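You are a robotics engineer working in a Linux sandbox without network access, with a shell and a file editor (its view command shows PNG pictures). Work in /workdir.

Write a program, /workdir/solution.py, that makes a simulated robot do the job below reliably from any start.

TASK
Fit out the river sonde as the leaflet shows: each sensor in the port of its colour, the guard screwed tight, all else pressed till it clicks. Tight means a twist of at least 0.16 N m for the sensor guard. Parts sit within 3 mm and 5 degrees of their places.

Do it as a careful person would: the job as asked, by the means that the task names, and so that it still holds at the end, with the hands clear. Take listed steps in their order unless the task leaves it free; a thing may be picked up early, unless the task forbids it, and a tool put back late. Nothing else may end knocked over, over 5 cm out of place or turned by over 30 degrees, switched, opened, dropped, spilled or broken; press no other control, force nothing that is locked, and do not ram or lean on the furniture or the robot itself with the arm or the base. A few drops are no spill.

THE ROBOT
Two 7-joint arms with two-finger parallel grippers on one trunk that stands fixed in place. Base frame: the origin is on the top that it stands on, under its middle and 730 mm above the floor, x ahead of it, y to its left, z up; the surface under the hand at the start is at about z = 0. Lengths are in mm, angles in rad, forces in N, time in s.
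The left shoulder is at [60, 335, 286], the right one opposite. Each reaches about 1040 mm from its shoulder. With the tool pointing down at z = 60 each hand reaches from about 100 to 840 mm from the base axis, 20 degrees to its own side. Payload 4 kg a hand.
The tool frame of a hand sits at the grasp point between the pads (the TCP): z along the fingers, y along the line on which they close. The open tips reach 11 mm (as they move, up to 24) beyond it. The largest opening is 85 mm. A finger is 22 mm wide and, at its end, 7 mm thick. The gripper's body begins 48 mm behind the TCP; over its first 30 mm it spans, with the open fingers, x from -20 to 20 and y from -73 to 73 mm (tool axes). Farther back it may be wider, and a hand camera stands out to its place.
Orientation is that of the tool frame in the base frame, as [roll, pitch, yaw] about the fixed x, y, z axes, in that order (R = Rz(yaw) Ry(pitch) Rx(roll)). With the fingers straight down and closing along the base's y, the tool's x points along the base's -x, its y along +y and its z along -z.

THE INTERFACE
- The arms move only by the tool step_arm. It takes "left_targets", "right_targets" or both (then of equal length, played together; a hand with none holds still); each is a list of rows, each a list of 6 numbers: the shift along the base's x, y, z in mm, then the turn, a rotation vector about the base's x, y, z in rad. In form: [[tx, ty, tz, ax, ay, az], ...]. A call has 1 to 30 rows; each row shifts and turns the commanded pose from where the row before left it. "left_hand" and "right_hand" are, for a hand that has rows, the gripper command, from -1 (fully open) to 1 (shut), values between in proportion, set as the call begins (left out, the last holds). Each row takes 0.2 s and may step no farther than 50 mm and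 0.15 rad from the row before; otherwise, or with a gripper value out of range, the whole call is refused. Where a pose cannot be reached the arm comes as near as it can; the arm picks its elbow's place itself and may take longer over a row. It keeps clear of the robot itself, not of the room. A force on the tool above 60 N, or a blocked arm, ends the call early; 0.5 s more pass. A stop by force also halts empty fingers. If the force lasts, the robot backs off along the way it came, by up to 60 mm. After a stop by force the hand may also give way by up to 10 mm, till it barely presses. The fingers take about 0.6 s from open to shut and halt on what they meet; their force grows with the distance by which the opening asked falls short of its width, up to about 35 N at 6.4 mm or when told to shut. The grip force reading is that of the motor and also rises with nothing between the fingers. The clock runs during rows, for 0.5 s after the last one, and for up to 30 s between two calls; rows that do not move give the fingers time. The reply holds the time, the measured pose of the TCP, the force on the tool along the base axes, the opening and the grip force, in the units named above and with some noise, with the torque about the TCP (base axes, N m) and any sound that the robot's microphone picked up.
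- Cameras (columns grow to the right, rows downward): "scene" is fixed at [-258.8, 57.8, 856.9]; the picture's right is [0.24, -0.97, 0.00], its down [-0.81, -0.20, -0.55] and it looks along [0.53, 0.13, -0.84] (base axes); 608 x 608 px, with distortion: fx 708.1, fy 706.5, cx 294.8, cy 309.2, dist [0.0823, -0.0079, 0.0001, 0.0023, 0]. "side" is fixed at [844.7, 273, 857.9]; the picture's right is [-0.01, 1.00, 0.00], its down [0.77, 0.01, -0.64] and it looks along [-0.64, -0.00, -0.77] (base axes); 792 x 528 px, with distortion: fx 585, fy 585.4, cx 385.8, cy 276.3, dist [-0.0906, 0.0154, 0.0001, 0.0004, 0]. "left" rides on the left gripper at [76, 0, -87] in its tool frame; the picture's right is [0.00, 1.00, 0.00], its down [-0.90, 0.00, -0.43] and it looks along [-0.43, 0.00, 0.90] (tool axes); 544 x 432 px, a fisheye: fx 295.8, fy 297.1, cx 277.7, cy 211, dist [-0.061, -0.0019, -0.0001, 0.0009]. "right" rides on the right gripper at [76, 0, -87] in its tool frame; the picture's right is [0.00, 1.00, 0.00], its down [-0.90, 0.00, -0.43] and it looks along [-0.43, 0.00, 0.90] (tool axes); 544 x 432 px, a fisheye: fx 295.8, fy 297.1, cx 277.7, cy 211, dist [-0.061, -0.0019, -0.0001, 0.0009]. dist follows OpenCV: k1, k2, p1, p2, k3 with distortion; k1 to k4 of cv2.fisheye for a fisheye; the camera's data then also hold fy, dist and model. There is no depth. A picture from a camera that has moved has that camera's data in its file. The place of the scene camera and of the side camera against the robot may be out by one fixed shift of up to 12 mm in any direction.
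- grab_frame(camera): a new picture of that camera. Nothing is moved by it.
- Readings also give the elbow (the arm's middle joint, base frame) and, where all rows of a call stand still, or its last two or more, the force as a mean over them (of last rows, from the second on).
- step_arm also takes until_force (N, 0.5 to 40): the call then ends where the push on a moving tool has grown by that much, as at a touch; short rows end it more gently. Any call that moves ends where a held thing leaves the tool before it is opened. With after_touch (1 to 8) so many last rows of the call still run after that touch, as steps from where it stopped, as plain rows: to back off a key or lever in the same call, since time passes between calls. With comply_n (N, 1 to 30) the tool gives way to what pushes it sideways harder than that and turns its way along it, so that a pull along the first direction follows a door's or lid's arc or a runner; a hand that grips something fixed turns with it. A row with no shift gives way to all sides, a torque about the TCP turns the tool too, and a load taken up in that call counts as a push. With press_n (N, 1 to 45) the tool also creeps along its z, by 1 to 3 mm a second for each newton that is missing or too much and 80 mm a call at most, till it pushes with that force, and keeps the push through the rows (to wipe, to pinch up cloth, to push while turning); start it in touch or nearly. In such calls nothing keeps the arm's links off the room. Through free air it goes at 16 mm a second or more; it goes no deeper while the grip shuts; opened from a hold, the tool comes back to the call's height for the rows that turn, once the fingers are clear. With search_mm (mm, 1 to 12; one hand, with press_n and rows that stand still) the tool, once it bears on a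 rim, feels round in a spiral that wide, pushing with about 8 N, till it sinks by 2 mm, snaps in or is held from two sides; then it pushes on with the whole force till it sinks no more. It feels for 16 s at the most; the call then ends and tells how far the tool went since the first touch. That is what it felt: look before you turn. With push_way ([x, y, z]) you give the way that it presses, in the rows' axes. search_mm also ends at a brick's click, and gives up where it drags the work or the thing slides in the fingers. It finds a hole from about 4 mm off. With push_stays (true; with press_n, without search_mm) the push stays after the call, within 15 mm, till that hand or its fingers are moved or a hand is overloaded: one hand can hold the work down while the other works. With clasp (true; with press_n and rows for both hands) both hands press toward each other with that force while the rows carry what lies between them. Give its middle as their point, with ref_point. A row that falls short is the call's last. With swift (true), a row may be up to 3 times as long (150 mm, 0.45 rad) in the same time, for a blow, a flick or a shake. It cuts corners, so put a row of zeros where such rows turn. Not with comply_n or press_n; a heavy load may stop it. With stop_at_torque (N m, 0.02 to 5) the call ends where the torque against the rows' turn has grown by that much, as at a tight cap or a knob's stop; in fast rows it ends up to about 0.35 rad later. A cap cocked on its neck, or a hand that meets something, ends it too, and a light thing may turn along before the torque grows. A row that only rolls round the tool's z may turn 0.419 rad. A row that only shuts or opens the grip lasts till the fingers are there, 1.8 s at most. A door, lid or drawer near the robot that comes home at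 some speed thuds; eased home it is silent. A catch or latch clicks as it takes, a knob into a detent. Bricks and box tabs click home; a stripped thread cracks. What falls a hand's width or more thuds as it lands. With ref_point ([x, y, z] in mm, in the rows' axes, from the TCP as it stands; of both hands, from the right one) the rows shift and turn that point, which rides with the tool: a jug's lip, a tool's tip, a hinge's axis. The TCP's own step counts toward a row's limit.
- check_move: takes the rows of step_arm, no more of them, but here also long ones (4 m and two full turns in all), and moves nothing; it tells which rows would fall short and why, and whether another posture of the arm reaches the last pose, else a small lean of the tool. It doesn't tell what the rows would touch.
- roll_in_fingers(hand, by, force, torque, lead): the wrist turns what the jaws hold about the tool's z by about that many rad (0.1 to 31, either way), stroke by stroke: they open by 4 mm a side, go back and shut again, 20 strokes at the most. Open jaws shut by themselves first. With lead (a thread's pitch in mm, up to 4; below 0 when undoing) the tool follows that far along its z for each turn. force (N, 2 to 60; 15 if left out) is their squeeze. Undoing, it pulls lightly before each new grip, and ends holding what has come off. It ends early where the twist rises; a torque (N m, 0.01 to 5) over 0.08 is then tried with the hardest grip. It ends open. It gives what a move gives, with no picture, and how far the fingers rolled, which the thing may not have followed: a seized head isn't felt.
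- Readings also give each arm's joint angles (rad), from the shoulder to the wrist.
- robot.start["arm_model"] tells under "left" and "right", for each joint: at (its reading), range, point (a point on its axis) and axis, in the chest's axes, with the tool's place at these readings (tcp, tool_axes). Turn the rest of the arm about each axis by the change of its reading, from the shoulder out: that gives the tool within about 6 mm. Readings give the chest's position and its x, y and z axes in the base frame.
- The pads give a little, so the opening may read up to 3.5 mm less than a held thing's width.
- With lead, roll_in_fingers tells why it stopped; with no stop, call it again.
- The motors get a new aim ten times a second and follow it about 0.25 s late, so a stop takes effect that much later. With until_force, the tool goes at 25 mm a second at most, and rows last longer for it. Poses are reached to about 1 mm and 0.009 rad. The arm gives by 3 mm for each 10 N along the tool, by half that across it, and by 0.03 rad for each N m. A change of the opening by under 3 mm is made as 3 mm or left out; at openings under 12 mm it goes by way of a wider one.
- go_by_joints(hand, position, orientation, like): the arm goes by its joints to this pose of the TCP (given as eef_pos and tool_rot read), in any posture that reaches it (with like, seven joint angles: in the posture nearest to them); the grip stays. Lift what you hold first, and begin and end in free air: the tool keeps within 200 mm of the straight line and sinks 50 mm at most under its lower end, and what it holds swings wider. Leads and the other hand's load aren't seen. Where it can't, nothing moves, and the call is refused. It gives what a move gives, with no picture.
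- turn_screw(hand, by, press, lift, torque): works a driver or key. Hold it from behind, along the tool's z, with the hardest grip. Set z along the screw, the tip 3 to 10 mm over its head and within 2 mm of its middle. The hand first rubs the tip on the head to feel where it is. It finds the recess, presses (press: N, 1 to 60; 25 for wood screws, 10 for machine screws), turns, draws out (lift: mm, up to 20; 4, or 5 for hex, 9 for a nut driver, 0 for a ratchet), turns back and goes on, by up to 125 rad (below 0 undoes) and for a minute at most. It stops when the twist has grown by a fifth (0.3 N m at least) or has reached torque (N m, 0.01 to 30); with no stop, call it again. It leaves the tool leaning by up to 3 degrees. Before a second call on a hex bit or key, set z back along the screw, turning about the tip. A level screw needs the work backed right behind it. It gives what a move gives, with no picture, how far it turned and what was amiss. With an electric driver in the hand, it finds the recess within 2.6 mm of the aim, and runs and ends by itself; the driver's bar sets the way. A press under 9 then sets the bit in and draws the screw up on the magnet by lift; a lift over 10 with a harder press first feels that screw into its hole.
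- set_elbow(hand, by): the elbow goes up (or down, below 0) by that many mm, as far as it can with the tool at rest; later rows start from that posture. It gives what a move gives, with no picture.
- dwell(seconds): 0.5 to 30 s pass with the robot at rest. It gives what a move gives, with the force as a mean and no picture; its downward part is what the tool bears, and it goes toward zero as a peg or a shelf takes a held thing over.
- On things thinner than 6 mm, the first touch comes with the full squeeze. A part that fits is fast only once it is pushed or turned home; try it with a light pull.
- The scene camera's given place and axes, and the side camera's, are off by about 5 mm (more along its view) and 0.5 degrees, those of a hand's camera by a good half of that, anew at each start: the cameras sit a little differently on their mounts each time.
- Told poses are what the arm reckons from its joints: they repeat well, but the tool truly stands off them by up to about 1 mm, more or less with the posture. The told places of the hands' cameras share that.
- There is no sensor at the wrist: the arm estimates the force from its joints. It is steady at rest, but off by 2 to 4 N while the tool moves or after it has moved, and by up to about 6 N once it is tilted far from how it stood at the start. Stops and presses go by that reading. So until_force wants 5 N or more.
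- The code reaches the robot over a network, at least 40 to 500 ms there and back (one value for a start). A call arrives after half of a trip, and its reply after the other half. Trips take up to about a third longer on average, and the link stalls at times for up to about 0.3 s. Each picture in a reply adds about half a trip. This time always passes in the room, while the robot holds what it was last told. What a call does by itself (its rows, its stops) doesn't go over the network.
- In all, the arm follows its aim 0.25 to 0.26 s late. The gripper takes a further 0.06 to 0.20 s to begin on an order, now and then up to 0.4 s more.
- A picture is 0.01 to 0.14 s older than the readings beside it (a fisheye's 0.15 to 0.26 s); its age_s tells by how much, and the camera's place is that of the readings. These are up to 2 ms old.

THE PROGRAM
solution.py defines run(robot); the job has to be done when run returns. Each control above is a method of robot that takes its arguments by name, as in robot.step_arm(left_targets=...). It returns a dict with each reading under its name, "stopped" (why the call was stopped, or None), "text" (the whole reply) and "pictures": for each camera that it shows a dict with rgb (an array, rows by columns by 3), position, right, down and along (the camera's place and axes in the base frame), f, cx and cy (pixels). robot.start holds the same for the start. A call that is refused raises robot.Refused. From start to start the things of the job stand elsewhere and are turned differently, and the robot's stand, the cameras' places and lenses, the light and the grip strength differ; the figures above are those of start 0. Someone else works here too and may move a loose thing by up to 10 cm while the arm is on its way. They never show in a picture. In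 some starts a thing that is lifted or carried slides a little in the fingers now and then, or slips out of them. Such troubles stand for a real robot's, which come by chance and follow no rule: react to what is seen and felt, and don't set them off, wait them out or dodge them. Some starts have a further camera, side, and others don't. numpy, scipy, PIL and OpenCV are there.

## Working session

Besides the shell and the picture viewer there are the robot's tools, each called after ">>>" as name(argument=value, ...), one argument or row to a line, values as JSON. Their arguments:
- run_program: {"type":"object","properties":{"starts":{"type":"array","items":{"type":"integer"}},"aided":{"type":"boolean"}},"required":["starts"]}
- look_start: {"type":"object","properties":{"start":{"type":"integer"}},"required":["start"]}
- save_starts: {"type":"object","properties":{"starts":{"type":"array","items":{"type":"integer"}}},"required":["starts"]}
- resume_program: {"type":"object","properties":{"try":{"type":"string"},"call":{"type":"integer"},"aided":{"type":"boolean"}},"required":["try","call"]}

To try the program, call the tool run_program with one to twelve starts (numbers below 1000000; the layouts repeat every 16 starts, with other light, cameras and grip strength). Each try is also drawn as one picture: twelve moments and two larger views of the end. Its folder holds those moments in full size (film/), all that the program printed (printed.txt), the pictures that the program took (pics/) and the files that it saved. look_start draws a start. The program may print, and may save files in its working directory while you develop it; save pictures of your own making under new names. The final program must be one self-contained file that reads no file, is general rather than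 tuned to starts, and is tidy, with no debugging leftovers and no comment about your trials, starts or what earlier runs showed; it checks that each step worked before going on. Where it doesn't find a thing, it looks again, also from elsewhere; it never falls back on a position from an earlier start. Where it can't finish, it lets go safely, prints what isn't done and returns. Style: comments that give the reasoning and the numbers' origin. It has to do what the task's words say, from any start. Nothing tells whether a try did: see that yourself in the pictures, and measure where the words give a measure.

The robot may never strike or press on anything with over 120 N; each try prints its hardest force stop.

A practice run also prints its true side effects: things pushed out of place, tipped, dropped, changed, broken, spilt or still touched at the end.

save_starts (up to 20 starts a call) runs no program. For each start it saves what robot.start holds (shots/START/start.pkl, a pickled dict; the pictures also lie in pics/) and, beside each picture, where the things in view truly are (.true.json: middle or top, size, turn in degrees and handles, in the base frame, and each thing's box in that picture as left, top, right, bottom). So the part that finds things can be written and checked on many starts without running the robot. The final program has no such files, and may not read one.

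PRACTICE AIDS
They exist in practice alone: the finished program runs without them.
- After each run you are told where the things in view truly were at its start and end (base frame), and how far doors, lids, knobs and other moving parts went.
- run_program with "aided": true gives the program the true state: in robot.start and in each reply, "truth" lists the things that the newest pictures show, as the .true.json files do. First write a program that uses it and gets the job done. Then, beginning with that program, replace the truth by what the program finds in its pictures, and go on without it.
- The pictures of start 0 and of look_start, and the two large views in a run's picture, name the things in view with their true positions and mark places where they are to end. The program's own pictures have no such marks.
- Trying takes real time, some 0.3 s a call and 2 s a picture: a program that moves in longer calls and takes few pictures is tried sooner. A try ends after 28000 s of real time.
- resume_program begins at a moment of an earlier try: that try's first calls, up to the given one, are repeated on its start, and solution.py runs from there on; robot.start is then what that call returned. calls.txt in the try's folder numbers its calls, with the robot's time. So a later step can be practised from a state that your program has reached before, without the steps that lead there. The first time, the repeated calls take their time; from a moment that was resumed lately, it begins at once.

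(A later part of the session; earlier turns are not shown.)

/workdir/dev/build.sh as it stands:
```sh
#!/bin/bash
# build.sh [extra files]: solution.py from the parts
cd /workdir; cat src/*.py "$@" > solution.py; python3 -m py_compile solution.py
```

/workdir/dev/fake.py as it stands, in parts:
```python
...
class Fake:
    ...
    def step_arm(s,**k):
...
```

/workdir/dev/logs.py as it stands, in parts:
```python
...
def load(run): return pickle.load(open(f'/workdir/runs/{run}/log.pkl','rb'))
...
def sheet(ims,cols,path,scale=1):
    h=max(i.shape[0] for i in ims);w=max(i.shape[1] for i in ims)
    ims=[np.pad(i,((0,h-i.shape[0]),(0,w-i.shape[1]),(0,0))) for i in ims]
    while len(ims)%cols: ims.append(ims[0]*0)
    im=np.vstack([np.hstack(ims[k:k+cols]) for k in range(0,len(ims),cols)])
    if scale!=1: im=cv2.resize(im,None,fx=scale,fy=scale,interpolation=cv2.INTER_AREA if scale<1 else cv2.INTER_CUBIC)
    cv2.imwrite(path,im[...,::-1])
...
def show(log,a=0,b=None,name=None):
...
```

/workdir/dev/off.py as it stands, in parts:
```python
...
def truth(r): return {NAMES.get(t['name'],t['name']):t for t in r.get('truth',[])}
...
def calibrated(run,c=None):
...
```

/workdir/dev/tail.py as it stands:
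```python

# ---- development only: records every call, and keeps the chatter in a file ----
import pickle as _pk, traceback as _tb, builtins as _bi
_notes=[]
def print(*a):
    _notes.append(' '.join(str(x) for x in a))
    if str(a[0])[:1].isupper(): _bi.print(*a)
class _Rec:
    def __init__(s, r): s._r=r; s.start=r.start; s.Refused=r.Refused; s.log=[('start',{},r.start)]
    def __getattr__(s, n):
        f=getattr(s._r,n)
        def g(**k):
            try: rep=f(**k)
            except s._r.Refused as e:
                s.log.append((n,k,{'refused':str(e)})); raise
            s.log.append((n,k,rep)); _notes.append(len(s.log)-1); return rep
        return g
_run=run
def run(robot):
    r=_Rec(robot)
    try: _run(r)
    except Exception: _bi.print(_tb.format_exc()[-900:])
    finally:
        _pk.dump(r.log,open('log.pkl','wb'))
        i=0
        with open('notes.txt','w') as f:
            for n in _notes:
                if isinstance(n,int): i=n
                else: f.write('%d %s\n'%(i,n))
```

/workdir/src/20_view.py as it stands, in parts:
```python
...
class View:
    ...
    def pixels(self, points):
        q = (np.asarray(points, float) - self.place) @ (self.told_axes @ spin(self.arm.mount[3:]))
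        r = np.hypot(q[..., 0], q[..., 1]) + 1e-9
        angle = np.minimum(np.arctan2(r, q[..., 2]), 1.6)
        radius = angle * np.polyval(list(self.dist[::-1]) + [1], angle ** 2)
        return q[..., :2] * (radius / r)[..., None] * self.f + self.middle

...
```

>>> run_program(
  starts=[40,41,42,43,44,45,46,47,48,49,50,51],
  aided=true,
)

```text
start 40: the program ran to its end; ended at 696 s after 345 calls; force stops 0; side effects: none; picture: runs/017_start40/film.png
truly, at the start (base frame, mm): pH sensor middle [325.0, 231.0, 47.0], turned -167.0 degrees; conductivity sensor middle [403.0, 249.0, 47.0], turned -167.0 degrees; optical sensor middle [286.0, 222.0, 47.0], turned -167.0 degrees; turbidity sensor middle [364.0, 240.0, 47.0], turned -167.0 degrees; sensor wiper middle [249.0, 205.0, 58.0], turned -167.0 degrees; sensor guard middle [197.0, -21.0, 29.0], turned -89.0 degrees; steel sinker middle [72.0, 148.0, 13.0], turned -16.0 degrees; sonde leaflet middle [444.0, -77.0, 133.0], turned -138.0 degrees; sensor holder middle [325.0, 231.0, 19.0], turned -167.0 degrees
truly, at the end (base frame, mm): pH sensor middle [283.0, 129.0, 113.0], turned 111.0 degrees; conductivity sensor middle [267.0, 113.0, 113.0], turned 131.0 degrees; optical sensor middle [283.0, 98.0, 113.0], turned -174.0 degrees; turbidity sensor middle [298.0, 113.0, 113.0], turned -139.0 degrees; sensor wiper middle [288.0, 108.0, 124.0], turned -133.0 degrees; sensor guard middle [283.0, 113.0, 129.0], turned 166.0 degrees; steel sinker middle [283.0, 113.0, 195.0], turned -31.0 degrees; sensor holder middle [325.0, 231.0, 19.0], turned -167.0 degrees; sonde leaflet middle [444.0, -77.0, 133.0], turned -138.0 degrees
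Trouble: the part slipped out of the right hand
Trouble: the part slipped out of the right hand
The sonde is fitted out.

start 41: the program ran to its end; ended at 610 s after 260 calls; force stops 0; side effects: none; picture: runs/017_start41/film.png
truly, at the start (base frame, mm): pH sensor middle [130.0, 141.0, 47.0], turned -68.0 degrees; conductivity sensor middle [100.0, 215.0, 47.0], turned -68.0 degrees; optical sensor middle [146.0, 104.0, 47.0], turned -68.0 degrees; turbidity sensor middle [115.0, 178.0, 47.0], turned -68.0 degrees; sensor wiper middle [168.0, 71.0, 58.0], turned -68.0 degrees; sensor guard middle [270.0, 122.0, 29.0], turned -77.0 degrees; steel sinker middle [280.0, -152.0, 13.0], turned -69.0 degrees; sonde leaflet middle [508.0, -10.0, 133.0], turned -95.0 degrees; seal packet middle [540.0, 440.0, 20.0], turned -86.0 degrees; sensor holder middle [130.0, 141.0, 19.0], turned -68.0 degrees
truly, at the end (base frame, mm): pH sensor middle [209.0, -9.0, 113.0], turned -24.0 degrees; conductivity sensor middle [209.0, -31.0, 113.0], turned 35.0 degrees; optical sensor middle [231.0, -31.0, 113.0], turned -129.0 degrees; turbidity sensor middle [231.0, -9.0, 113.0], turned -100.0 degrees; sensor wiper middle [227.0, -20.0, 124.0], turned -90.0 degrees; sensor guard middle [220.0, -20.0, 129.0], turned -61.0 degrees; steel sinker middle [220.0, -20.0, 195.0], turned -71.0 degrees; sensor holder middle [130.0, 141.0, 19.0], turned -68.0 degrees; sonde leaflet middle [508.0, -10.0, 133.0], turned -95.0 degrees
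The sonde is fitted out.

start 42: the program ran to its end; ended at 747 s after 335 calls; force stops 0; side effects: none; picture: runs/017_start42/film.png
truly, at the start (base frame, mm): pH sensor middle [304.0, 349.0, 47.0], turned -123.0 degrees; conductivity sensor middle [347.0, 416.0, 47.0], turned -123.0 degrees; optical sensor middle [283.0, 315.0, 47.0], turned -123.0 degrees; turbidity sensor middle [326.0, 383.0, 47.0], turned -123.0 degrees; sensor wiper middle [268.0, 277.0, 58.0], turned -123.0 degrees; sensor guard middle [191.0, 36.0, 29.0], turned -31.0 degrees; steel sinker middle [295.0, -250.0, 13.0], turned -57.0 degrees; sonde leaflet middle [500.0, 58.0, 133.0], turned -93.0 degrees; sensor holder middle [304.0, 349.0, 19.0], turned -123.0 degrees; seal packet middle [590.0, 590.0, 20.0], turned -86.0 degrees
truly, at the end (base frame, mm): pH sensor middle [259.0, 141.0, 113.0], turned 176.0 degrees; conductivity sensor middle [259.0, 119.0, 113.0], turned 99.0 degrees; optical sensor middle [281.0, 119.0, 113.0], turned -129.0 degrees; turbidity sensor middle [281.0, 141.0, 113.0], turned 96.0 degrees; sensor wiper middle [277.0, 130.0, 124.0], turned -92.0 degrees; sensor guard middle [270.0, 130.0, 129.0], turned -76.0 degrees; steel sinker middle [270.0, 130.0, 195.0], turned -53.0 degrees; sonde leaflet middle [500.0, 58.0, 133.0], turned -93.0 degrees; sensor holder middle [304.0, 349.0, 19.0], turned -122.0 degrees
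The sonde is fitted out.

start 43: the program ran to its end; ended at 629 s after 289 calls; force stops 0; side effects: none; picture: runs/017_start43/film.png
truly, at the start (base frame, mm): pH sensor middle [272.0, 249.0, 47.0], turned -60.0 degrees; conductivity sensor middle [233.0, 318.0, 47.0], turned -60.0 degrees; optical sensor middle [292.0, 214.0, 47.0], turned -60.0 degrees; turbidity sensor middle [253.0, 283.0, 47.0], turned -60.0 degrees; sensor wiper middle [319.0, 183.0, 58.0], turned -60.0 degrees; sensor guard middle [251.0, -297.0, 29.0], turned 179.0 degrees; steel sinker middle [237.0, -72.0, 13.0], turned 128.0 degrees; seal packet middle [590.0, 490.0, 20.0], turned -86.0 degrees; sonde leaflet middle [573.0, 58.0, 133.0], turned -91.0 degrees; sensor holder middle [272.0, 249.0, 19.0], turned -60.0 degrees
truly, at the end (base frame, mm): pH sensor middle [259.0, 41.0, 113.0], turned -5.0 degrees; conductivity sensor middle [259.0, 19.0, 113.0], turned -126.0 degrees; optical sensor middle [281.0, 19.0, 113.0], turned -130.0 degrees; turbidity sensor middle [281.0, 41.0, 113.0], turned -80.0 degrees; sensor wiper middle [277.0, 30.0, 124.0], turned -91.0 degrees; sensor guard middle [270.0, 30.0, 129.0], turned 60.0 degrees; steel sinker middle [270.0, 30.0, 195.0], turned -172.0 degrees; sensor holder middle [272.0, 249.0, 19.0], turned -60.0 degrees; sonde leaflet middle [573.0, 58.0, 133.0], turned -91.0 degrees
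Trouble: the guard is not where it was
The sonde is fitted out.

start 44: the program ran to its end; ended at 654 s after 309 calls; force stops 0; side effects: none; picture: runs/017_start44/film.png
truly, at the start (base frame, mm): pH sensor middle [184.0, 210.0, 47.0], turned -65.0 degrees; conductivity sensor middle [150.0, 282.0, 47.0], turned -65.0 degrees; optical sensor middle [202.0, 173.0, 47.0], turned -65.0 degrees; turbidity sensor middle [167.0, 246.0, 47.0], turned -65.0 degrees; sensor wiper middle [226.0, 141.0, 58.0], turned -65.0 degrees; sensor guard middle [259.0, -184.0, 29.0], turned 59.0 degrees; steel sinker middle [134.0, -228.0, 13.0], turned 66.0 degrees; sonde leaflet middle [484.0, -107.0, 133.0], turned -98.0 degrees; seal packet middle [540.0, 440.0, 20.0], turned -86.0 degrees; sensor holder middle [184.0, 210.0, 19.0], turned -65.0 degrees
truly, at the end (base frame, mm): pH sensor middle [209.0, -9.0, 113.0], turned -26.0 degrees; conductivity sensor middle [209.0, -31.0, 113.0], turned -166.0 degrees; optical sensor middle [231.0, -31.0, 113.0], turned -146.0 degrees; turbidity sensor middle [231.0, -9.0, 113.0], turned -101.0 degrees; sensor wiper middle [227.0, -20.0, 124.0], turned -90.0 degrees; sensor guard middle [220.0, -20.0, 129.0], turned 45.0 degrees; steel sinker middle [220.0, -20.0, 195.0], turned 89.0 degrees; sonde leaflet middle [484.0, -107.0, 133.0], turned -98.0 degrees; sensor holder middle [185.0, 210.0, 19.0], turned -65.0 degrees
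Trouble: the fingers missed the sinker
The sonde is fitted out.

start 45: the program ran to its end; ended at 628 s after 316 calls; force stops 0; side effects: none; picture: runs/017_start45/film.png
truly, at the start (base frame, mm): pH sensor middle [221.0, 171.0, 47.0], turned -110.0 degrees; conductivity sensor middle [248.0, 246.0, 47.0], turned -110.0 degrees; optical sensor middle [208.0, 133.0, 47.0], turned -110.0 degrees; turbidity sensor middle [235.0, 209.0, 47.0], turned -110.0 degrees; sensor wiper middle [202.0, 93.0, 58.0], turned -110.0 degrees; sensor guard middle [419.0, 59.0, 29.0], turned 76.0 degrees; steel sinker middle [436.0, -135.0, 13.0], turned -36.0 degrees; sonde leaflet middle [604.0, 139.0, 133.0], turned -91.0 degrees; sensor holder middle [221.0, 171.0, 19.0], turned -110.0 degrees
truly, at the end (base frame, mm): pH sensor middle [309.0, 91.0, 113.0], turned 173.0 degrees; conductivity sensor middle [309.0, 69.0, 113.0], turned -126.0 degrees; optical sensor middle [331.0, 69.0, 113.0], turned -132.0 degrees; turbidity sensor middle [331.0, 91.0, 113.0], turned -82.0 degrees; sensor wiper middle [327.0, 80.0, 124.0], turned -90.0 degrees; sensor guard middle [320.0, 80.0, 129.0], turned -57.0 degrees; steel sinker middle [320.0, 80.0, 195.0], turned 23.0 degrees; sensor holder middle [221.0, 171.0, 19.0], turned -110.0 degrees; sonde leaflet middle [604.0, 139.0, 133.0], turned -91.0 degrees
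Trouble: the part slipped out of the right hand
The sonde is fitted out.

start 46: the program ran to its end; ended at 602 s after 278 calls; force stops 0; side effects: none; picture: runs/017_start46/film.png
truly, at the start (base frame, mm): pH sensor middle [152.0, 170.0, 47.0], turned -75.0 degrees; conductivity sensor middle [132.0, 247.0, 47.0], turned -75.0 degrees; optical sensor middle [162.0, 131.0, 47.0], turned -75.0 degrees; turbidity sensor middle [142.0, 208.0, 47.0], turned -75.0 degrees; sensor wiper middle [180.0, 95.0, 58.0], turned -75.0 degrees; sensor guard middle [171.0, -177.0, 29.0], turned 131.0 degrees; steel sinker middle [310.0, -166.0, 13.0], turned 154.0 degrees; sonde leaflet middle [485.0, -78.0, 133.0], turned -85.0 degrees; seal packet middle [540.0, 440.0, 20.0], turned -86.0 degrees; sensor holder middle [152.0, 170.0, 19.0], turned -75.0 degrees
truly, at the end (base frame, mm): pH sensor middle [209.0, -9.0, 113.0], turned -24.0 degrees; conductivity sensor middle [209.0, -31.0, 113.0], turned -165.0 degrees; optical sensor middle [231.0, -31.0, 113.0], turned -129.0 degrees; turbidity sensor middle [231.0, -9.0, 113.0], turned -100.0 degrees; sensor wiper middle [227.0, -20.0, 124.0], turned -90.0 degrees; sensor guard middle [220.0, -20.0, 129.0], turned 61.0 degrees; steel sinker middle [220.0, -20.0, 195.0], turned -162.0 degrees; sonde leaflet middle [485.0, -78.0, 133.0], turned -85.0 degrees; sensor holder middle [152.0, 169.0, 19.0], turned -75.0 degrees
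The sonde is fitted out.

start 47: the program ran to its end; ended at 660 s after 313 calls; force stops 0; side effects: none; picture: runs/017_start47/film.png
truly, at the start (base frame, mm): pH sensor middle [337.0, 231.0, 47.0], turned -85.0 degrees; conductivity sensor middle [330.0, 311.0, 47.0], turned -85.0 degrees; optical sensor middle [341.0, 191.0, 47.0], turned -85.0 degrees; turbidity sensor middle [334.0, 271.0, 47.0], turned -85.0 degrees; sensor wiper middle [353.0, 152.0, 58.0], turned -85.0 degrees; sensor guard middle [133.0, 59.0, 29.0], turned 10.0 degrees; steel sinker middle [178.0, -205.0, 13.0], turned 77.0 degrees; sonde leaflet middle [525.0, 37.0, 133.0], turned -95.0 degrees; seal packet middle [590.0, 490.0, 20.0], turned -86.0 degrees; sensor holder middle [337.0, 231.0, 19.0], turned -85.0 degrees
truly, at the end (base frame, mm): pH sensor middle [259.0, 41.0, 113.0], turned 174.0 degrees; conductivity sensor middle [259.0, 19.0, 113.0], turned -102.0 degrees; optical sensor middle [281.0, 19.0, 113.0], turned -131.0 degrees; turbidity sensor middle [281.0, 41.0, 113.0], turned -81.0 degrees; sensor wiper middle [277.0, 30.0, 124.0], turned -90.0 degrees; sensor guard middle [270.0, 30.0, 129.0], turned -60.0 degrees; steel sinker middle [270.0, 30.0, 195.0], turned 134.0 degrees; sonde leaflet middle [525.0, 37.0, 133.0], turned -95.0 degrees; sensor holder middle [337.0, 231.0, 19.0], turned -85.0 degrees
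Trouble: the part slipped out of the left hand
The sonde is fitted out.

start 48: the program ran to its end; ended at 896 s after 397 calls; force stops 0; side effects: none; picture: runs/017_start48/film.png
truly, at the start (base frame, mm): pH sensor middle [385.0, 262.0, 47.0], turned -141.0 degrees; conductivity sensor middle [447.0, 312.0, 47.0], turned -141.0 degrees; optical sensor middle [354.0, 236.0, 47.0], turned -141.0 degrees; turbidity sensor middle [416.0, 287.0, 47.0], turned -141.0 degrees; sensor wiper middle [328.0, 205.0, 58.0], turned -141.0 degrees; sensor guard middle [242.0, -20.0, 29.0], turned 90.0 degrees; steel sinker middle [37.0, 138.0, 13.0], turned -8.0 degrees; sonde leaflet middle [530.0, -27.0, 133.0], turned -127.0 degrees; sensor holder middle [385.0, 262.0, 19.0], turned -141.0 degrees
truly, at the end (base frame, mm): pH sensor middle [283.0, 129.0, 113.0], turned 109.0 degrees; conductivity sensor middle [267.0, 113.0, 113.0], turned -131.0 degrees; optical sensor middle [283.0, 98.0, 113.0], turned 169.0 degrees; turbidity sensor middle [298.0, 113.0, 113.0], turned -126.0 degrees; sensor wiper middle [288.0, 108.0, 124.0], turned -134.0 degrees; sensor guard middle [283.0, 113.0, 129.0], turned 30.0 degrees; steel sinker middle [283.0, 112.0, 201.0], turned 33.0 degrees; sensor holder middle [385.0, 262.0, 19.0], turned -141.0 degrees; sonde leaflet middle [530.0, -27.0, 133.0], turned -127.0 degrees
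Trouble: the part slipped out of the right hand
Trouble: the part slipped out of the left hand
Trouble: the part slipped out of the right hand
Trouble: the sinker does not click
Trouble: the sinker does not click
Trouble: the sinker does not click
Not done: the sinker could not be fitted

start 49: the program ran to its end; ended at 598 s after 255 calls; force stops 0; side effects: none; picture: runs/017_start49/film.png
truly, at the start (base frame, mm): pH sensor middle [310.0, 187.0, 47.0], turned -68.0 degrees; conductivity sensor middle [280.0, 262.0, 47.0], turned -68.0 degrees; optical sensor middle [325.0, 150.0, 47.0], turned -68.0 degrees; turbidity sensor middle [295.0, 224.0, 47.0], turned -68.0 degrees; sensor wiper middle [347.0, 117.0, 58.0], turned -68.0 degrees; sensor guard middle [157.0, -95.0, 29.0], turned 34.0 degrees; steel sinker middle [374.0, -169.0, 13.0], turned 127.0 degrees; sonde leaflet middle [572.0, 60.0, 133.0], turned -91.0 degrees; sensor holder middle [310.0, 187.0, 19.0], turned -68.0 degrees; seal packet middle [590.0, 490.0, 20.0], turned -86.0 degrees
truly, at the end (base frame, mm): pH sensor middle [259.0, 41.0, 113.0], turned -5.0 degrees; conductivity sensor middle [259.0, 19.0, 113.0], turned -84.0 degrees; optical sensor middle [281.0, 19.0, 113.0], turned -145.0 degrees; turbidity sensor middle [281.0, 41.0, 113.0], turned -80.0 degrees; sensor wiper middle [277.0, 30.0, 124.0], turned -90.0 degrees; sensor guard middle [270.0, 30.0, 129.0], turned 59.0 degrees; steel sinker middle [270.0, 30.0, 195.0], turned -177.0 degrees; sensor holder middle [310.0, 187.0, 19.0], turned -68.0 degrees; sonde leaflet middle [572.0, 60.0, 133.0], turned -91.0 degrees
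The sonde is fitted out.

start 50: the program ran to its end; ended at 820 s after 312 calls; force stops 0; side effects: none; picture: runs/017_start50/film.png
truly, at the start (base frame, mm): pH sensor middle [234.0, 239.0, 47.0], turned -69.0 degrees; conductivity sensor middle [205.0, 314.0, 47.0], turned -69.0 degrees; optical sensor middle [248.0, 202.0, 47.0], turned -69.0 degrees; turbidity sensor middle [219.0, 276.0, 47.0], turned -69.0 degrees; sensor wiper middle [270.0, 168.0, 58.0], turned -69.0 degrees; sensor guard middle [85.0, -130.0, 29.0], turned 178.0 degrees; steel sinker middle [283.0, -187.0, 13.0], turned 151.0 degrees; sonde leaflet middle [485.0, -50.0, 133.0], turned -87.0 degrees; seal packet middle [540.0, 490.0, 20.0], turned -86.0 degrees; sensor holder middle [234.0, 239.0, 19.0], turned -69.0 degrees
truly, at the end (base frame, mm): pH sensor middle [234.0, 239.0, 47.0], turned -69.0 degrees; conductivity sensor middle [205.0, 314.0, 47.0], turned -69.0 degrees; optical sensor middle [231.0, 19.0, 113.0], turned -116.0 degrees; turbidity sensor middle [220.0, 277.0, 47.0], turned -68.0 degrees; sensor wiper middle [270.0, 168.0, 58.0], turned -69.0 degrees; sensor guard middle [85.0, -130.0, 29.0], turned 178.0 degrees; steel sinker middle [283.0, -187.0, 13.0], turned 151.0 degrees; sensor holder middle [234.0, 239.0, 19.0], turned -69.0 degrees; sonde leaflet middle [485.0, -50.0, 133.0], turned -87.0 degrees
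Trouble: the part slipped out of the right hand
Trouble: the red sensor is nowhere to be seen
Trouble: the red sensor is nowhere to be seen
Trouble: the red sensor is nowhere to be seen
Trouble: the red sensor is nowhere to be seen
Trouble: the red sensor is nowhere to be seen
Not done: the red sensor could not be fitted

start 51: the program ran to its end; ended at 733 s after 344 calls; force stops 0; side effects: none; picture: runs/017_start51/film.png
truly, at the start (base frame, mm): pH sensor middle [312.0, 111.0, 47.0], turned -64.0 degrees; conductivity sensor middle [277.0, 183.0, 47.0], turned -64.0 degrees; optical sensor middle [330.0, 75.0, 47.0], turned -64.0 degrees; turbidity sensor middle [295.0, 147.0, 47.0], turned -64.0 degrees; sensor wiper middle [354.0, 42.0, 58.0], turned -64.0 degrees; sensor guard middle [294.0, -291.0, 29.0], turned -119.0 degrees; steel sinker middle [68.0, -160.0, 13.0], turned 168.0 degrees; sonde leaflet middle [498.0, -172.0, 133.0], turned -87.0 degrees; sensor holder middle [312.0, 111.0, 19.0], turned -64.0 degrees; seal packet middle [540.0, 340.0, 20.0], turned -86.0 degrees
truly, at the end (base frame, mm): pH sensor middle [209.0, -109.0, 113.0], turned -25.0 degrees; conductivity sensor middle [209.0, -131.0, 113.0], turned -165.0 degrees; optical sensor middle [231.0, -131.0, 113.0], turned -115.0 degrees; turbidity sensor middle [231.0, -109.0, 113.0], turned -81.0 degrees; sensor wiper middle [227.0, -120.0, 124.0], turned -90.0 degrees; sensor guard middle [220.0, -120.0, 129.0], turned -45.0 degrees; steel sinker middle [220.0, -120.0, 195.0], turned -167.0 degrees; sonde leaflet middle [498.0, -172.0, 133.0], turned -87.0 degrees; sensor holder middle [312.0, 111.0, 19.0], turned -64.0 degrees
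Trouble: the guard is not where it was
The sonde is fitted out.
```

```bash
cd /workdir/dev; export OMP_NUM_THREADS=1; cat > slips.py <<'EOF'
from off import *
import sys
for f in sorted(sum([glob.glob(f'/workdir/runs/{p}*/notes.txt') for p in sys.argv[1:]],[])):
    run=f.split('/')[-2];L=load(run);N=[l.split() for l in open(f)]
    for i,(n,k,r) in enumerate(L):
        if 'left the tool' in (r.get('stopped') or ''):
            s='left' if 'left_targets' in k else 'right'
            name=[l[2] for l in N if l[1]=='close' and int(l[0])<i][-1]
            j=max(j for j in range(i) if L[j][1].get(s+'_hand')==1);g=L[j][2]
            t=[(x['centre'],x['tilt']) for m in (i,i+1,i+2) for x in [truth(L[m][2]).get(name)] if x]
            print(run,i,name,'grip t',g['t'],g[s+'_eef_pos'],'w',g[s+'_opening'],'f',g[s+'_grasp_force'],'slip t',r['t'],r[s+'_eef_pos'],r['stopped'][11:18],r.get('heard'),t[-1:])
EOF
python3 slips.py 014 015 017; grep -hE " hold " ../runs/017_*/notes.txt | awk '{print}' | python3 -c "
import sys,re
for l in sys.stdin:
    x=[float(a) for a in re.findall(r'-?\d+\.\d*',l)]
    if x[0]<0.6 or abs(x[3])>2 or abs(x[5])>2.5 or abs(x[1])>2: print(l.strip())
"; grep -A8 -B3 "missed the sinker" ../runs/017_start44/notes.txt
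```

```text
015_start30 90 red grip t 174.7 [142.5, 207.8, 87.6] w 11.5 f 36.0 slip t 178.7 [230.6, -10.7, 260.5] row 7 ( thud [([365.0, 98.0, 6.0], 90)]
015_start35 85 red grip t 171.4 [297.0, 146.3, 87.6] w 11.6 f 26.1 slip t 172.8 [296.7, 145.1, 163.2] row 4 ( None [([295.0, 147.0, 47.0], 0)]
017_start40 271 sinker grip t 578.8 [71.5, 147.1, 30.5] w 57.1 f 33.8 slip t 585.4 [120.7, 150.3, 300.4] row 19  thud [([92.0, 143.0, 13.0], 0)]
017_start40 299 sinker grip t 617.4 [92.9, 143.3, 30.7] w 57.1 f 33.8 slip t 621.5 [92.5, 142.7, 195.0] row 5 ( thud [([96.0, 150.0, 13.0], 0)]
017_start45 269 sinker grip t 544.0 [436.4, -135.6, 30.6] w 57.7 f 29.6 slip t 546.1 [436.2, -134.8, 137.5] row 8 ( None [([437.0, -139.0, 13.0], 0)]
017_start47 263 sinker grip t 567.8 [177.7, -204.7, 30.7] w 58.1 f 43.6 slip t 571.8 [177.0, -204.7, 176.0] row 4 ( thud [([177.0, -207.0, 13.0], 0)]
017_start48 255 sinker grip t 612.4 [37.3, 138.4, 30.8] w 58.0 f 28.0 slip t 615.1 [37.5, 138.5, 140.5] row 8 ( None [([137.0, 52.0, 13.0], 180)]
017_start48 280 sinker grip t 664.5 [141.6, 50.2, 29.7] w 57.6 f 28.9 slip t 667.1 [141.2, 50.8, 140.4] row 8 ( None [([146.0, 62.0, 13.0], 180)]
017_start48 304 sinker grip t 713.4 [147.0, 68.1, 31.0] w 58.0 f 28.2 slip t 715.9 [147.4, 68.1, 134.4] row 8 ( None [([144.0, 64.0, 13.0], 180)]
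017_start50 84 red grip t 176.9 [218.8, 276.2, 88.3] w 11.5 f 37.7 slip t 178.6 [218.5, 276.4, 148.7] row 5 ( None [([220.0, 277.0, 47.0], 0)]
181 hold wiper 0.9 [ 0.  -0.2 -7.6] [-0.  -0.  -1.2]
190 hold wiper 0.85 [ 0.  -0.1 -7.6] [-0.  -0.5 -4.3]
200 hold wiper 0.9 [ 0.  -0.2 -7.6] [-0.  -0.2 -4.3]
207 hold wiper 0.87 [ 0.  -0.1 -7.5] [-0.   0.5 -3.1]
215 hold wiper 0.85 [ 0.  -0.1 -7.6] [-0.   0.3 -4.1]
223 hold wiper 0.9 [ 0.  -0.1 -7.6] [-0.   0.5 -4.2]
230 hold wiper 0.71 [ -0.  -0. -11.] [-0.   1.3 -3.9]
238 hold wiper 0.71 [  0.   -0.1 -11.5] [-0.   0.1 -3.1]
151 hold green 0.55 [ 0.  -0.  -0.9] [ 0.  -0.1  0. ]
147 hold green 0.54 [ 0.1  0.1 -0. ] [ 0.  -0.5  0. ]
152 hold green 0.79 [ 0.1  0.4 -3.2] [ 0.   0.2 -0. ]
216 hold guard 0.92 [-2.9  0.4  7.6] [-0.   4.9  0. ]
334 hold sinker 0.46 [-0.1  0.   1.7] [ 0.  -0.7  0. ]
343 hold sinker 0.43 [ 0.  -0.   1.6] [ 0.  -1.6  0. ]
353 hold sinker 0.43 [-0.   0.1  1.5] [-0.  -2.8 -0. ]
361 hold sinker 0.45 [ 0.  -0.5 -4.1] [ 0.   2.6 -0. ]
153 hold green 0.58 [-0.  -0.1  0. ] [ 0.  -0.1  0. ]
256 hold guard 0.7 [0.6 0.8 0.7] [ 0.   2.7 -0. ]
267 hold guard 0.7 [-0.8  1.1  1.2] [ 0.   2.7 -0. ]
285 hold guard 0.72 [-2.2  1.1  1.9] [ 0.   2.5 -0. ]
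242 guard 0.65 [219.6 -19.6  68.6]
247 sight sinker 0.66 0.95 [ 133.2 -227.6   -0. ]
250 close sinker left 0.4 [-0.2  -0.13 -0.    0.    0.   -0.  ]
258 Trouble: the fingers missed the sinker
277 sight sinker 0.6 0.95 [  52.  -213.9    0. ]
280 close sinker left 0.95 [-0.19 -0.26  0.   -0.    0.   -0.  ]
289 hold sinker 1.0 [-0.2  0.   0.4] [ 0.  -0.3  0. ]
297 touch sinker 1.7 [0. 0.] False
298 push sinker 1.3 False
307 press sinker 0.0 True
309 The sonde is fitted out.
```

```bash
cd /workdir/dev; export OMP_NUM_THREADS=1; for r in ../runs/01[457]_*; do echo -n "${r##*/} "; grep -hE " hold " $r/notes.txt | python3 -c "
import sys,re
d={}
for l in sys.stdin:
    x=[float(a) for a in re.findall(r'-?\d+\.\d*',l)]
    d.setdefault(l.split()[2],x[3])
print(' '.join('%s %.1f'%(k[:3],v) for k,v in d.items()))"; done; python3 -c "
from logs import *
L=load('017_start48');show(L,249,257,'sinker');show(L,276,282,'sinker')
L=load('017_start40');show(L,264,273,'sinker')
L=load('017_start41');show(L,232,244,'sinker')
"
```

```text
014_start16 yel 1.0 red -0.1 blu 2.9
014_start17 yel 1.4 red 1.6 blu 1.9 gre 2.6 wip 1.4
014_start18 yel 1.9 red 3.2 blu 3.4
014_start19 yel 0.8 red 1.3 blu 1.9 gre 2.2 wip -0.8
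014_start20 yel 0.8 red 0.9 blu 1.1 gre 1.7 wip -1.3
014_start21 yel 2.0 red 0.3 blu 1.4
014_start22 
014_start23 yel 1.5 red 2.2 blu 0.7 gre 1.7 wip 0.1
014_start24 
014_start25 yel 2.3 red 2.7 blu 2.4
014_start26 yel 1.4 red 2.3 blu 1.5 gre 1.6 wip -0.1 gua -0.6 sin 4.9
014_start27 yel 1.0 red 2.1 blu 3.5 gre 2.8 wip -0.3
015_start28 yel 0.4 red -0.1 blu -0.4 gre 0.0 wip 0.6 gua -0.5 sin -0.2
015_start29 yel -1.3 red 0.4 blu 0.0 gre 0.3 wip -0.9 gua 6.3
015_start30 yel -0.2
015_start31 yel -1.4 red -2.2 blu -1.1 gre -0.0 wip -3.8 gua 0.9 sin -2.2
015_start32 yel -0.4 red -0.4 blu -0.3 gre -4.6 wip -2.6 gua 1.5 sin 0.4
015_start33 yel 0.8 red -0.5 blu -0.2 gre -0.1 wip -0.1 gua 0.6 sin 0.3
015_start34 yel 0.4 red -0.3 blu -0.0 gre -0.5 wip -2.3 gua 0.3 sin 0.6
015_start35 yel -0.2
015_start36 yel 0.4 red 0.2 blu -0.0 gre -0.0 wip -3.1 gua 0.3
015_start37 yel -1.6 red -0.3 blu -0.2 gre -1.9 wip -0.1 gua -0.1 sin 0.6
015_start38 yel -0.1 red 1.0 blu 0.0 gre -0.4 wip -1.0 gua -0.3 sin 0.2
015_start39 yel 0.2 red 0.0 blu 0.3 gre -0.5 wip 0.2 gua 0.4 sin 0.1
017_start40 yel -0.8 red 0.1 blu 0.1 gre 0.0 wip -0.1 gua -0.5 sin 0.4
017_start41 yel -0.1 red -0.3 blu -0.4 gre -2.0 wip 0.2 gua 0.5 sin 0.7
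017_start42 yel -0.0 red -0.2 blu 0.2 gre -1.4 wip -7.6 gua -0.3 sin 0.1
017_start43 yel 0.0 red 0.3 blu 0.0 gre 0.1 wip 0.1 gua 0.0 sin -0.3
017_start44 yel -0.2 red -0.1 blu -0.7 gre -0.9 wip -0.1 gua -0.0 sin 0.4
017_start45 yel -0.0 red -0.1 blu -0.4 gre 0.7 wip -0.8 gua -0.7 sin -0.0
017_start46 yel -0.3 red 0.0 blu 0.2 gre -0.0 wip 0.2 gua -0.0 sin 0.6
017_start47 yel -1.1 red -0.1 blu -0.2 gre -3.2 wip -0.5 gua 0.0 sin -0.1
017_start48 yel -0.0 red -0.3 blu -0.5 gre -0.8 wip 0.6 gua 7.6 sin 1.7
017_start49 yel -0.2 red -0.6 blu -0.0 gre 0.1 wip 0.7 gua -0.0 sin 0.5
017_start50 yel -0.7
017_start51 yel 0.0 red -0.8 blu -0.1 gre 0.0 wip -0.2 gua 0.7 sin 0.2
249 r (2, [-0.6, 1.2, 0.0])  -> (604.4, [37.2, 138.3, 68.3], 'F', [0.1, 2.7, 0.1], 'w', 85.1)   [([37.0, 138.0, 13.0], -8.0, 0)]
250 r (8, [0.0, -0.1, -37.8]) {'until_force': 8.0} -> (606.7, [36.4, 138.4, 30.5], 'F', [-0.4, -0.7, -0.8], 'w', 85.1)   [([37.0, 138.0, 13.0], -8.0, 0)]
251 r (2, [0.8, -0.2, 0.0])  -> (608.0, [37.8, 138.0, 30.9], 'F', [0.7, 0.5, 0.7], 'w', 85.1)   [([37.0, 138.0, 13.0], -8.0, 0)]
252 r (2, [-0.4, 0.1, -0.2])  -> (609.2, [37.8, 138.0, 30.8], 'F', [1.3, 0.2, 0.7], 'w', 85.1)   [([37.0, 138.0, 13.0], -8.0, 0)]
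253 r (2, [-0.2, 0.1, -0.1])  -> (610.5, [37.8, 138.0, 30.8], 'F', [1.3, 0.2, 0.7], 'w', 85.1)   [([37.0, 138.0, 13.0], -8.0, 0)]
254 r (3, [0.0, 0.0, 0.0]) {'right_hand': 1.0} -> (612.4, [37.3, 138.4, 30.8], 'F', [0.9, -1.3, 0.8], 'w', 58.0)   [([38.0, 138.0, 13.0], -8.0, 0)]
255 r (8, [0.0, 0.0, 110.0])  -> (615.1, [37.5, 138.5, 140.5], 'F', [1.4, 1.3, -0.9], 'w', 4.0)  stopped in row 8 (right hand): the held thing left the tool; the comma [([137.0, 52.0, 13.0], 54.0, 180)]
256 r (3, [0.0, 0.0, 0.0]) {'right_hand': -1.0} -> (617.1, [37.4, 138.6, 140.5], 'F', [1.3, 1.5, -0.4], 'w', 85.1)   [([137.0, 52.0, 13.0], 54.0, 180)]
276 l (2, [-1.5, -0.1, 0.0])  -> (659.0, [141.3, 50.4, 67.7], 'F', [0.8, 1.2, 0.2], 'w', 85.1)   [([137.0, 52.0, 13.0], 54.0, 180)]
277 l (8, [0.1, 0.4, -37.7]) {'until_force': 8.0} -> (661.5, [140.9, 51.0, 29.9], 'F', [1.1, 0.7, 0.5], 'w', 85.1)   [([137.0, 52.0, 13.0], 54.0, 180)]
278 l (2, [0.5, -0.2, 0.1])  -> (662.7, [141.2, 50.5, 29.6], 'F', [1.1, 0.3, 0.0], 'w', 85.1)   [([137.0, 52.0, 13.0], 54.0, 180)]
279 l (3, [0.0, 0.0, 0.0]) {'left_hand': 1.0} -> (664.5, [141.6, 50.2, 29.7], 'F', [1.0, 1.2, -0.1], 'w', 57.6)   [([137.0, 52.0, 13.0], 54.0, 180)]
280 l (8, [0.0, 0.0, 110.0])  -> (667.1, [141.2, 50.8, 140.4], 'F', [0.7, -0.6, -1.9], 'w', 11.6)  stopped in row 8 (left hand): the held thing left the tool; the comman [([146.0, 62.0, 13.0], 34.0, 180)]
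281 l (3, [0.0, 0.0, 0.0]) {'left_hand': -1.0} -> (669.1, [141.1, 50.7, 140.3], 'F', [0.7, 0.3, -1.3], 'w', 85.1)   [([146.0, 62.0, 13.0], 34.0, 180)]
264 r (8, [-0.2, -0.1, -37.8]) {'until_force': 8.0} -> (574.0, [71.3, 146.9, 30.9], 'F', [-1.3, -2.1, 0.6], 'w', 84.7)   [([72.0, 148.0, 13.0], -16.0, 0)]
265 r (2, [0.3, 0.5, -0.4])  -> (575.2, [72.3, 147.9, 30.6], 'F', [-1.1, -1.9, 1.5], 'w', 84.7)   [([72.0, 148.0, 13.0], -16.0, 0)]
266 r (2, [-0.4, -0.3, -0.1])  -> (576.2, [71.2, 147.9, 30.4], 'F', [-2.2, -2.8, 1.1], 'w', 84.7)   [([72.0, 148.0, 13.0], -16.0, 0)]
267 r (2, [0.2, -0.2, 0.0])  -> (577.2, [71.3, 147.9, 30.4], 'F', [-2.2, -2.8, 0.9], 'w', 84.7)   [([72.0, 148.0, 13.0], -16.0, 0)]
268 r (3, [0.0, 0.0, 0.0]) {'right_hand': 1.0} -> (578.8, [71.5, 147.1, 30.5], 'F', [0.3, 0.9, 1.9], 'w', 57.1)   [([73.0, 148.0, 13.0], -16.0, 0)]
269 r (8, [0.0, 0.0, 110.0])  -> (581.0, [71.9, 147.3, 140.6], 'F', [-1.0, 0.8, -4.8], 'w', 57.1)   [([73.0, 148.0, 123.0], -16.0, 0)]
271 r (30, [187.9, -24.8, 159.7])  -> (585.4, [120.7, 150.3, 300.4], 'F', [-0.4, 0.0, 1.7], 'w', 0.0) thud stopped in row 19 (right hand): the held thing left the tool; the comm [([92.0, 143.0, 13.0], -12.0, 0)]
272 r (3, [0.0, 0.0, 0.0]) {'right_hand': -1.0} -> (587.6, [121.1, 150.4, 300.5], 'F', [-3.2, 0.3, 0.4], 'w', 85.3)   [([92.0, 143.0, 13.0], -12.0, 0)]
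232 r (1, [0.0, 0.0, 0.0])  -> (557.3, [280.8, -152.1, 109.9], 'F', [-0.5, -2.2, 2.5], 'w', 85.1)   [([280.0, -152.0, 13.0], -69.0, 0)]
233 look right
234 r (2, [1.3, 1.3, -42.0]) {'right_hand': -1.0} -> (559.1, [282.1, -150.9, 67.9], 'F', [-0.9, -0.4, 0.8], 'w', 85.1)   [([280.0, -152.0, 13.0], -69.0, 0)]
235 r (1, [0.0, 0.0, 0.0])  -> (560.1, [282.3, -150.9, 68.3], 'F', [-0.5, -0.7, 0.5], 'w', 85.1)   [([280.0, -152.0, 13.0], -69.0, 0)]
236 look right
237 r (2, [0.9, -0.3, 0.0])  -> (561.9, [283.9, -151.4, 68.1], 'F', [-0.6, -1.8, 0.3], 'w', 85.1)   [([280.0, -152.0, 13.0], -69.0, 0)]
238 r (2, [-0.4, 0.1, 0.1])  -> (563.1, [283.8, -151.3, 68.1], 'F', [-0.5, -1.9, 0.4], 'w', 85.1)   [([280.0, -152.0, 13.0], -69.0, 0)]
239 r (2, [-0.3, 0.0, 0.1])  -> (564.3, [282.6, -151.4, 68.2], 'F', [0.0, -1.1, 0.4], 'w', 85.1)   [([280.0, -152.0, 13.0], -69.0, 0)]
240 r (8, [0.6, 0.2, -38.2]) {'until_force': 8.0} -> (566.8, [283.5, -151.4, 29.8], 'F', [0.4, -0.8, 0.8], 'w', 85.1)   [([280.0, -152.0, 13.0], -69.0, 0)]
241 r (2, [-0.3, 0.2, 0.2])  -> (568.0, [283.5, -151.5, 29.8], 'F', [-0.6, -0.7, 0.8], 'w', 85.1)   [([280.0, -152.0, 13.0], -69.0, 0)]
242 r (3, [0.0, 0.0, 0.0]) {'right_hand': 1.0} -> (569.8, [283.4, -151.3, 30.0], 'F', [0.2, -0.6, 0.9], 'w', 57.9)   [([280.0, -153.0, 13.0], -69.0, 0)]
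243 r (8, [0.0, 0.0, 110.0])  -> (572.2, [282.9, -151.1, 140.2], 'F', [0.1, -1.7, -3.8], 'w', 57.9)   [([279.0, -152.0, 123.0], -69.0, 0)]
```

```bash
cd /workdir; sed -n 254,258p runs/017_start48/calls.txt | cut -c1-200; cat > solution.py <<'EOF'
def run(robot):
    def show(r):
        t=[(x['centre'],x['tilt']) for x in r.get('truth',[]) if 'sinker' in x['name']]
        print(r['t'],r['right_eef_pos'],r['right_opening'],r['right_grasp_force'],r['right_wrist_force'],t,(r['stopped'] or '')[:40])
    show(robot.start)
    for k in range(3): show(robot.step_arm(right_targets=[[0,0,2,0,0,0]]))
    for k in range(3): show(robot.dwell(seconds=4))
    for k in range(12): show(robot.step_arm(right_targets=[[0,0,12,0,0,0]]))
    for k in range(2): show(robot.dwell(seconds=4))
EOF
```

```text
254 612.4 s step_arm
255 615.1 s step_arm
256 617.1 s step_arm
257 619.9 s step_arm
258 620.3 s check_move
```

>>> resume_program(
  try="017_start48",
  call=254,
  aided=true,
)

```text
start 48: the program ran to its end; ended at 651 s after 20 calls; force stops 0; side effects: none; picture: runs/018_start48/film.png
truly, at the start (base frame, mm): pH sensor middle [385.0, 262.0, 47.0], turned -141.0 degrees; conductivity sensor middle [447.0, 312.0, 47.0], turned -141.0 degrees; optical sensor middle [354.0, 236.0, 47.0], turned -141.0 degrees; turbidity sensor middle [416.0, 287.0, 47.0], turned -141.0 degrees; sensor wiper middle [328.0, 205.0, 58.0], turned -141.0 degrees; sensor guard middle [242.0, -20.0, 29.0], turned 90.0 degrees; steel sinker middle [37.0, 138.0, 13.0], turned -8.0 degrees; sonde leaflet middle [530.0, -27.0, 133.0], turned -127.0 degrees; sensor holder middle [385.0, 262.0, 19.0], turned -141.0 degrees
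truly, at the end (base frame, mm): pH sensor middle [283.0, 129.0, 113.0], turned 109.0 degrees; conductivity sensor middle [267.0, 113.0, 113.0], turned -131.0 degrees; optical sensor middle [283.0, 98.0, 113.0], turned 169.0 degrees; turbidity sensor middle [298.0, 113.0, 113.0], turned -126.0 degrees; sensor wiper middle [288.0, 108.0, 124.0], turned -134.0 degrees; sensor guard middle [283.0, 113.0, 129.0], turned 30.0 degrees; steel sinker middle [82.0, 111.0, 13.0], turned -9.0 degrees; sensor holder middle [385.0, 262.0, 19.0], turned -141.0 degrees
612.4 [37.1, 138.2, 30.7] 58.0 29.3 [0.9, -1.3, 0.8] [([38.0, 138.0, 13.0], 0)] 
613.4 [37.4, 137.6, 30.8] 58.0 28.4 [1.0, -0.7, -4.3] [([38.0, 138.0, 13.0], 0)] 
614.4 [37.3, 138.0, 32.8] 58.0 28.9 [0.7, 0.8, -3.6] [([38.0, 138.0, 15.0], 0)] 
615.5 [36.8, 138.7, 35.4] 58.0 28.5 [-0.9, -0.3, -5.0] [([37.0, 139.0, 17.0], 0)] 
620.2 [36.8, 138.6, 35.2] 58.0 28.6 [-0.9, -0.3, -4.9] [([37.0, 139.0, 17.0], 0)] 
625.0 [36.8, 138.6, 35.2] 58.0 28.7 [-0.9, -0.3, -4.9] [([37.0, 139.0, 17.0], 0)] 
629.9 [36.8, 138.6, 35.2] 58.0 28.6 [-0.8, -0.2, -4.9] [([37.0, 139.0, 17.0], 0)] 
630.9 [36.5, 138.4, 48.8] 58.0 28.7 [0.5, 0.2, -3.7] [([37.0, 138.0, 30.0], 0)] 
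631.9 [38.1, 137.9, 60.1] 58.0 28.7 [-0.9, 1.3, -4.6] [([38.0, 138.0, 42.0], 0)] 
632.9 [37.8, 137.8, 72.7] 58.0 28.5 [0.3, 0.5, -3.4] [([38.0, 138.0, 54.0], 0)] 
634.0 [36.8, 137.9, 84.8] 58.0 28.3 [-0.8, 1.7, -3.0] [([37.0, 138.0, 67.0], 0)] 
635.0 [37.0, 137.4, 96.3] 58.0 29.0 [-1.5, -0.6, -4.8] [([37.0, 137.0, 78.0], 0)] 
636.0 [37.5, 138.1, 108.0] 58.0 28.6 [-1.0, 2.0, -5.1] [([38.0, 138.0, 90.0], 0)] 
637.0 [37.3, 138.8, 123.0] 48.5 0.1 [0.1, 0.1, 1.6] [([60.0, 124.0, 35.0], 18)] 
637.6 [37.1, 138.2, 120.7] 0.0 21.9 [2.0, -0.9, -0.2] [([82.0, 111.0, 13.0], 0)] stopped in row 1 (right hand): the held 
638.6 [37.4, 138.1, 133.1] 0.0 23.3 [1.2, 0.7, -1.0] [([82.0, 111.0, 13.0], 0)] 
639.6 [36.9, 137.9, 144.5] 0.0 23.5 [1.6, 0.2, -0.8] [([82.0, 111.0, 13.0], 0)] 
640.6 [36.7, 138.1, 156.7] 0.0 23.0 [-0.2, 1.4, 0.3] [([82.0, 111.0, 13.0], 0)] 
641.6 [36.8, 137.6, 168.8] 0.0 23.7 [-0.3, 0.5, -0.4] [([82.0, 111.0, 13.0], 0)] 
646.4 [36.7, 137.6, 168.5] 0.0 23.4 [-0.4, 0.5, -0.5] [([82.0, 111.0, 13.0], 0)] 
651.1 [36.7, 137.5, 168.5] 0.0 23.7 [-0.4, 0.5, -0.4] [([82.0, 111.0, 13.0], 0)]
```

```bash
cd /workdir; cat > solution.py <<'EOF'
def run(robot):
    def show(r):
        t=[(x['centre'],x['tilt']) for x in r.get('truth',[]) if 'sinker' in x['name']]
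        print(r['t'],r['right_eef_pos'],r['right_opening'],r['right_grasp_force'],t,(r['stopped'] or '')[:40]); return r
    print(robot.start['right_tool_rot'])
    show(robot.step_arm(right_targets=[[0,0,-4.5,0,0,0]]*2))
    show(robot.step_arm(right_targets=[[0]*6]*3,right_hand=1))
    show(robot.step_arm(right_targets=[[0,0,15,0,0,0]]*4))
    for k in range(10):
        if show(robot.step_arm(right_targets=[[0,0,12,0,0,0]]))['right_opening']<40: break
EOF
```

```text
(no output)
```

>>> resume_program(
  try="017_start48",
  call=253,
  aided=true,
)

```text
start 48: the program ran to its end; ended at 619 s after 6 calls; force stops 0; side effects: none; picture: runs/019_start48/film.png
truly, at the start (base frame, mm): pH sensor middle [385.0, 262.0, 47.0], turned -141.0 degrees; conductivity sensor middle [447.0, 312.0, 47.0], turned -141.0 degrees; optical sensor middle [354.0, 236.0, 47.0], turned -141.0 degrees; turbidity sensor middle [416.0, 287.0, 47.0], turned -141.0 degrees; sensor wiper middle [328.0, 205.0, 58.0], turned -141.0 degrees; sensor guard middle [242.0, -20.0, 29.0], turned 90.0 degrees; steel sinker middle [37.0, 138.0, 13.0], turned -8.0 degrees; sonde leaflet middle [530.0, -27.0, 133.0], turned -127.0 degrees; sensor holder middle [385.0, 262.0, 19.0], turned -141.0 degrees
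truly, at the end (base frame, mm): pH sensor middle [283.0, 129.0, 113.0], turned 109.0 degrees; conductivity sensor middle [267.0, 113.0, 113.0], turned -131.0 degrees; optical sensor middle [283.0, 98.0, 113.0], turned 169.0 degrees; turbidity sensor middle [298.0, 113.0, 113.0], turned -126.0 degrees; sensor wiper middle [288.0, 108.0, 124.0], turned -134.0 degrees; sensor guard middle [283.0, 113.0, 129.0], turned 30.0 degrees; steel sinker middle [33.0, 141.0, 13.0], turned -7.0 degrees; sensor holder middle [385.0, 262.0, 19.0], turned -141.0 degrees
[3.14, 0.0, 1.042]
611.8 [36.9, 137.9, 21.5] 85.1 0.0 [([37.0, 138.0, 13.0], 0)] 
613.6 [36.7, 138.2, 21.5] 58.0 28.8 [([37.0, 138.0, 13.0], 0)] 
615.3 [36.7, 138.3, 81.4] 58.0 28.3 [([37.0, 138.0, 72.0], 0)] 
616.3 [37.5, 138.1, 93.7] 58.0 28.4 [([38.0, 138.0, 84.0], 0)] 
617.3 [37.1, 138.6, 105.2] 58.0 28.5 [([38.0, 139.0, 96.0], 0)] 
618.7 [36.5, 137.4, 117.7] 9.1 2.7 [([33.0, 141.0, 13.0], 0)] stopped in row 1 (right hand): the held
```

```bash
cd /workdir/dev; ./build.sh dev/tail.py; export OMP_NUM_THREADS=1; python3 - <<'EOF'
from off import *
import pickle
T=truth(load('016_start1')[0][2]);print({k:v['size'] for k,v in T.items()})
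out=[]
for f in sorted(glob.glob('/workdir/runs/017_*/notes.txt')):
    run=f.split('/')[-2];N=[l.split() for l in open(f)];V=calibrated(run);by={v.i:v for v in V}
    for l in N:
        if l[1] in('sight','close') and l[2]=='sinker' and 'sinker' in by[int(l[0])].truth: out.append((run,l[1],by[int(l[0])]))
    out+=[(run,'far',v) for v in V[:10] if 'sinker' in v.truth and run[-1] in '0123' ]
for g in pickle.load(open('fdata.pkl','rb')):
    if g['name']=='sinker': out+=[(g['run'],'fallen',v) for v in g['V'] if 'sinker' in v.truth]
pickle.dump(out,open('sdata.pkl','wb'));print(len(out))
ims=[]
for run,kind,v in out:
    t=v.truth['sinker']
    if t['tilt']==180 and kind!='far' or kind=='close' and run[-1] in '147':
        c=np.array(t['centre'])+[0,0,8];p=v.pixels(c).astype(int);r=int(45*300/np.linalg.norm(c-v.place))
        im=np.pad(v.raw,((150,150),(150,150),(0,0)))[p[1]+150-r:p[1]+150+r,p[0]+150-r:p[0]+150+r]
        ims.append(cv2.resize(im,(250,250),interpolation=cv2.INTER_CUBIC))
sheet(ims[:12],6,'o.png')
EOF
```

```text
{'blue': [12.0, 12.0, 80.0], 'green': [12.0, 12.0, 80.0], 'yellow': [12.0, 12.0, 80.0], 'red': [12.0, 12.0, 80.0], 'wiper': [14.0, 28.0, 102.0], 'guard': [58.0, 58.0, 122.0], 'sinker': [58.0, 58.0, 25.0], 'leaflet': [420.0, 193.0, 265.0], 'holder': [196.0, 44.0, 37.0]}
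116
```

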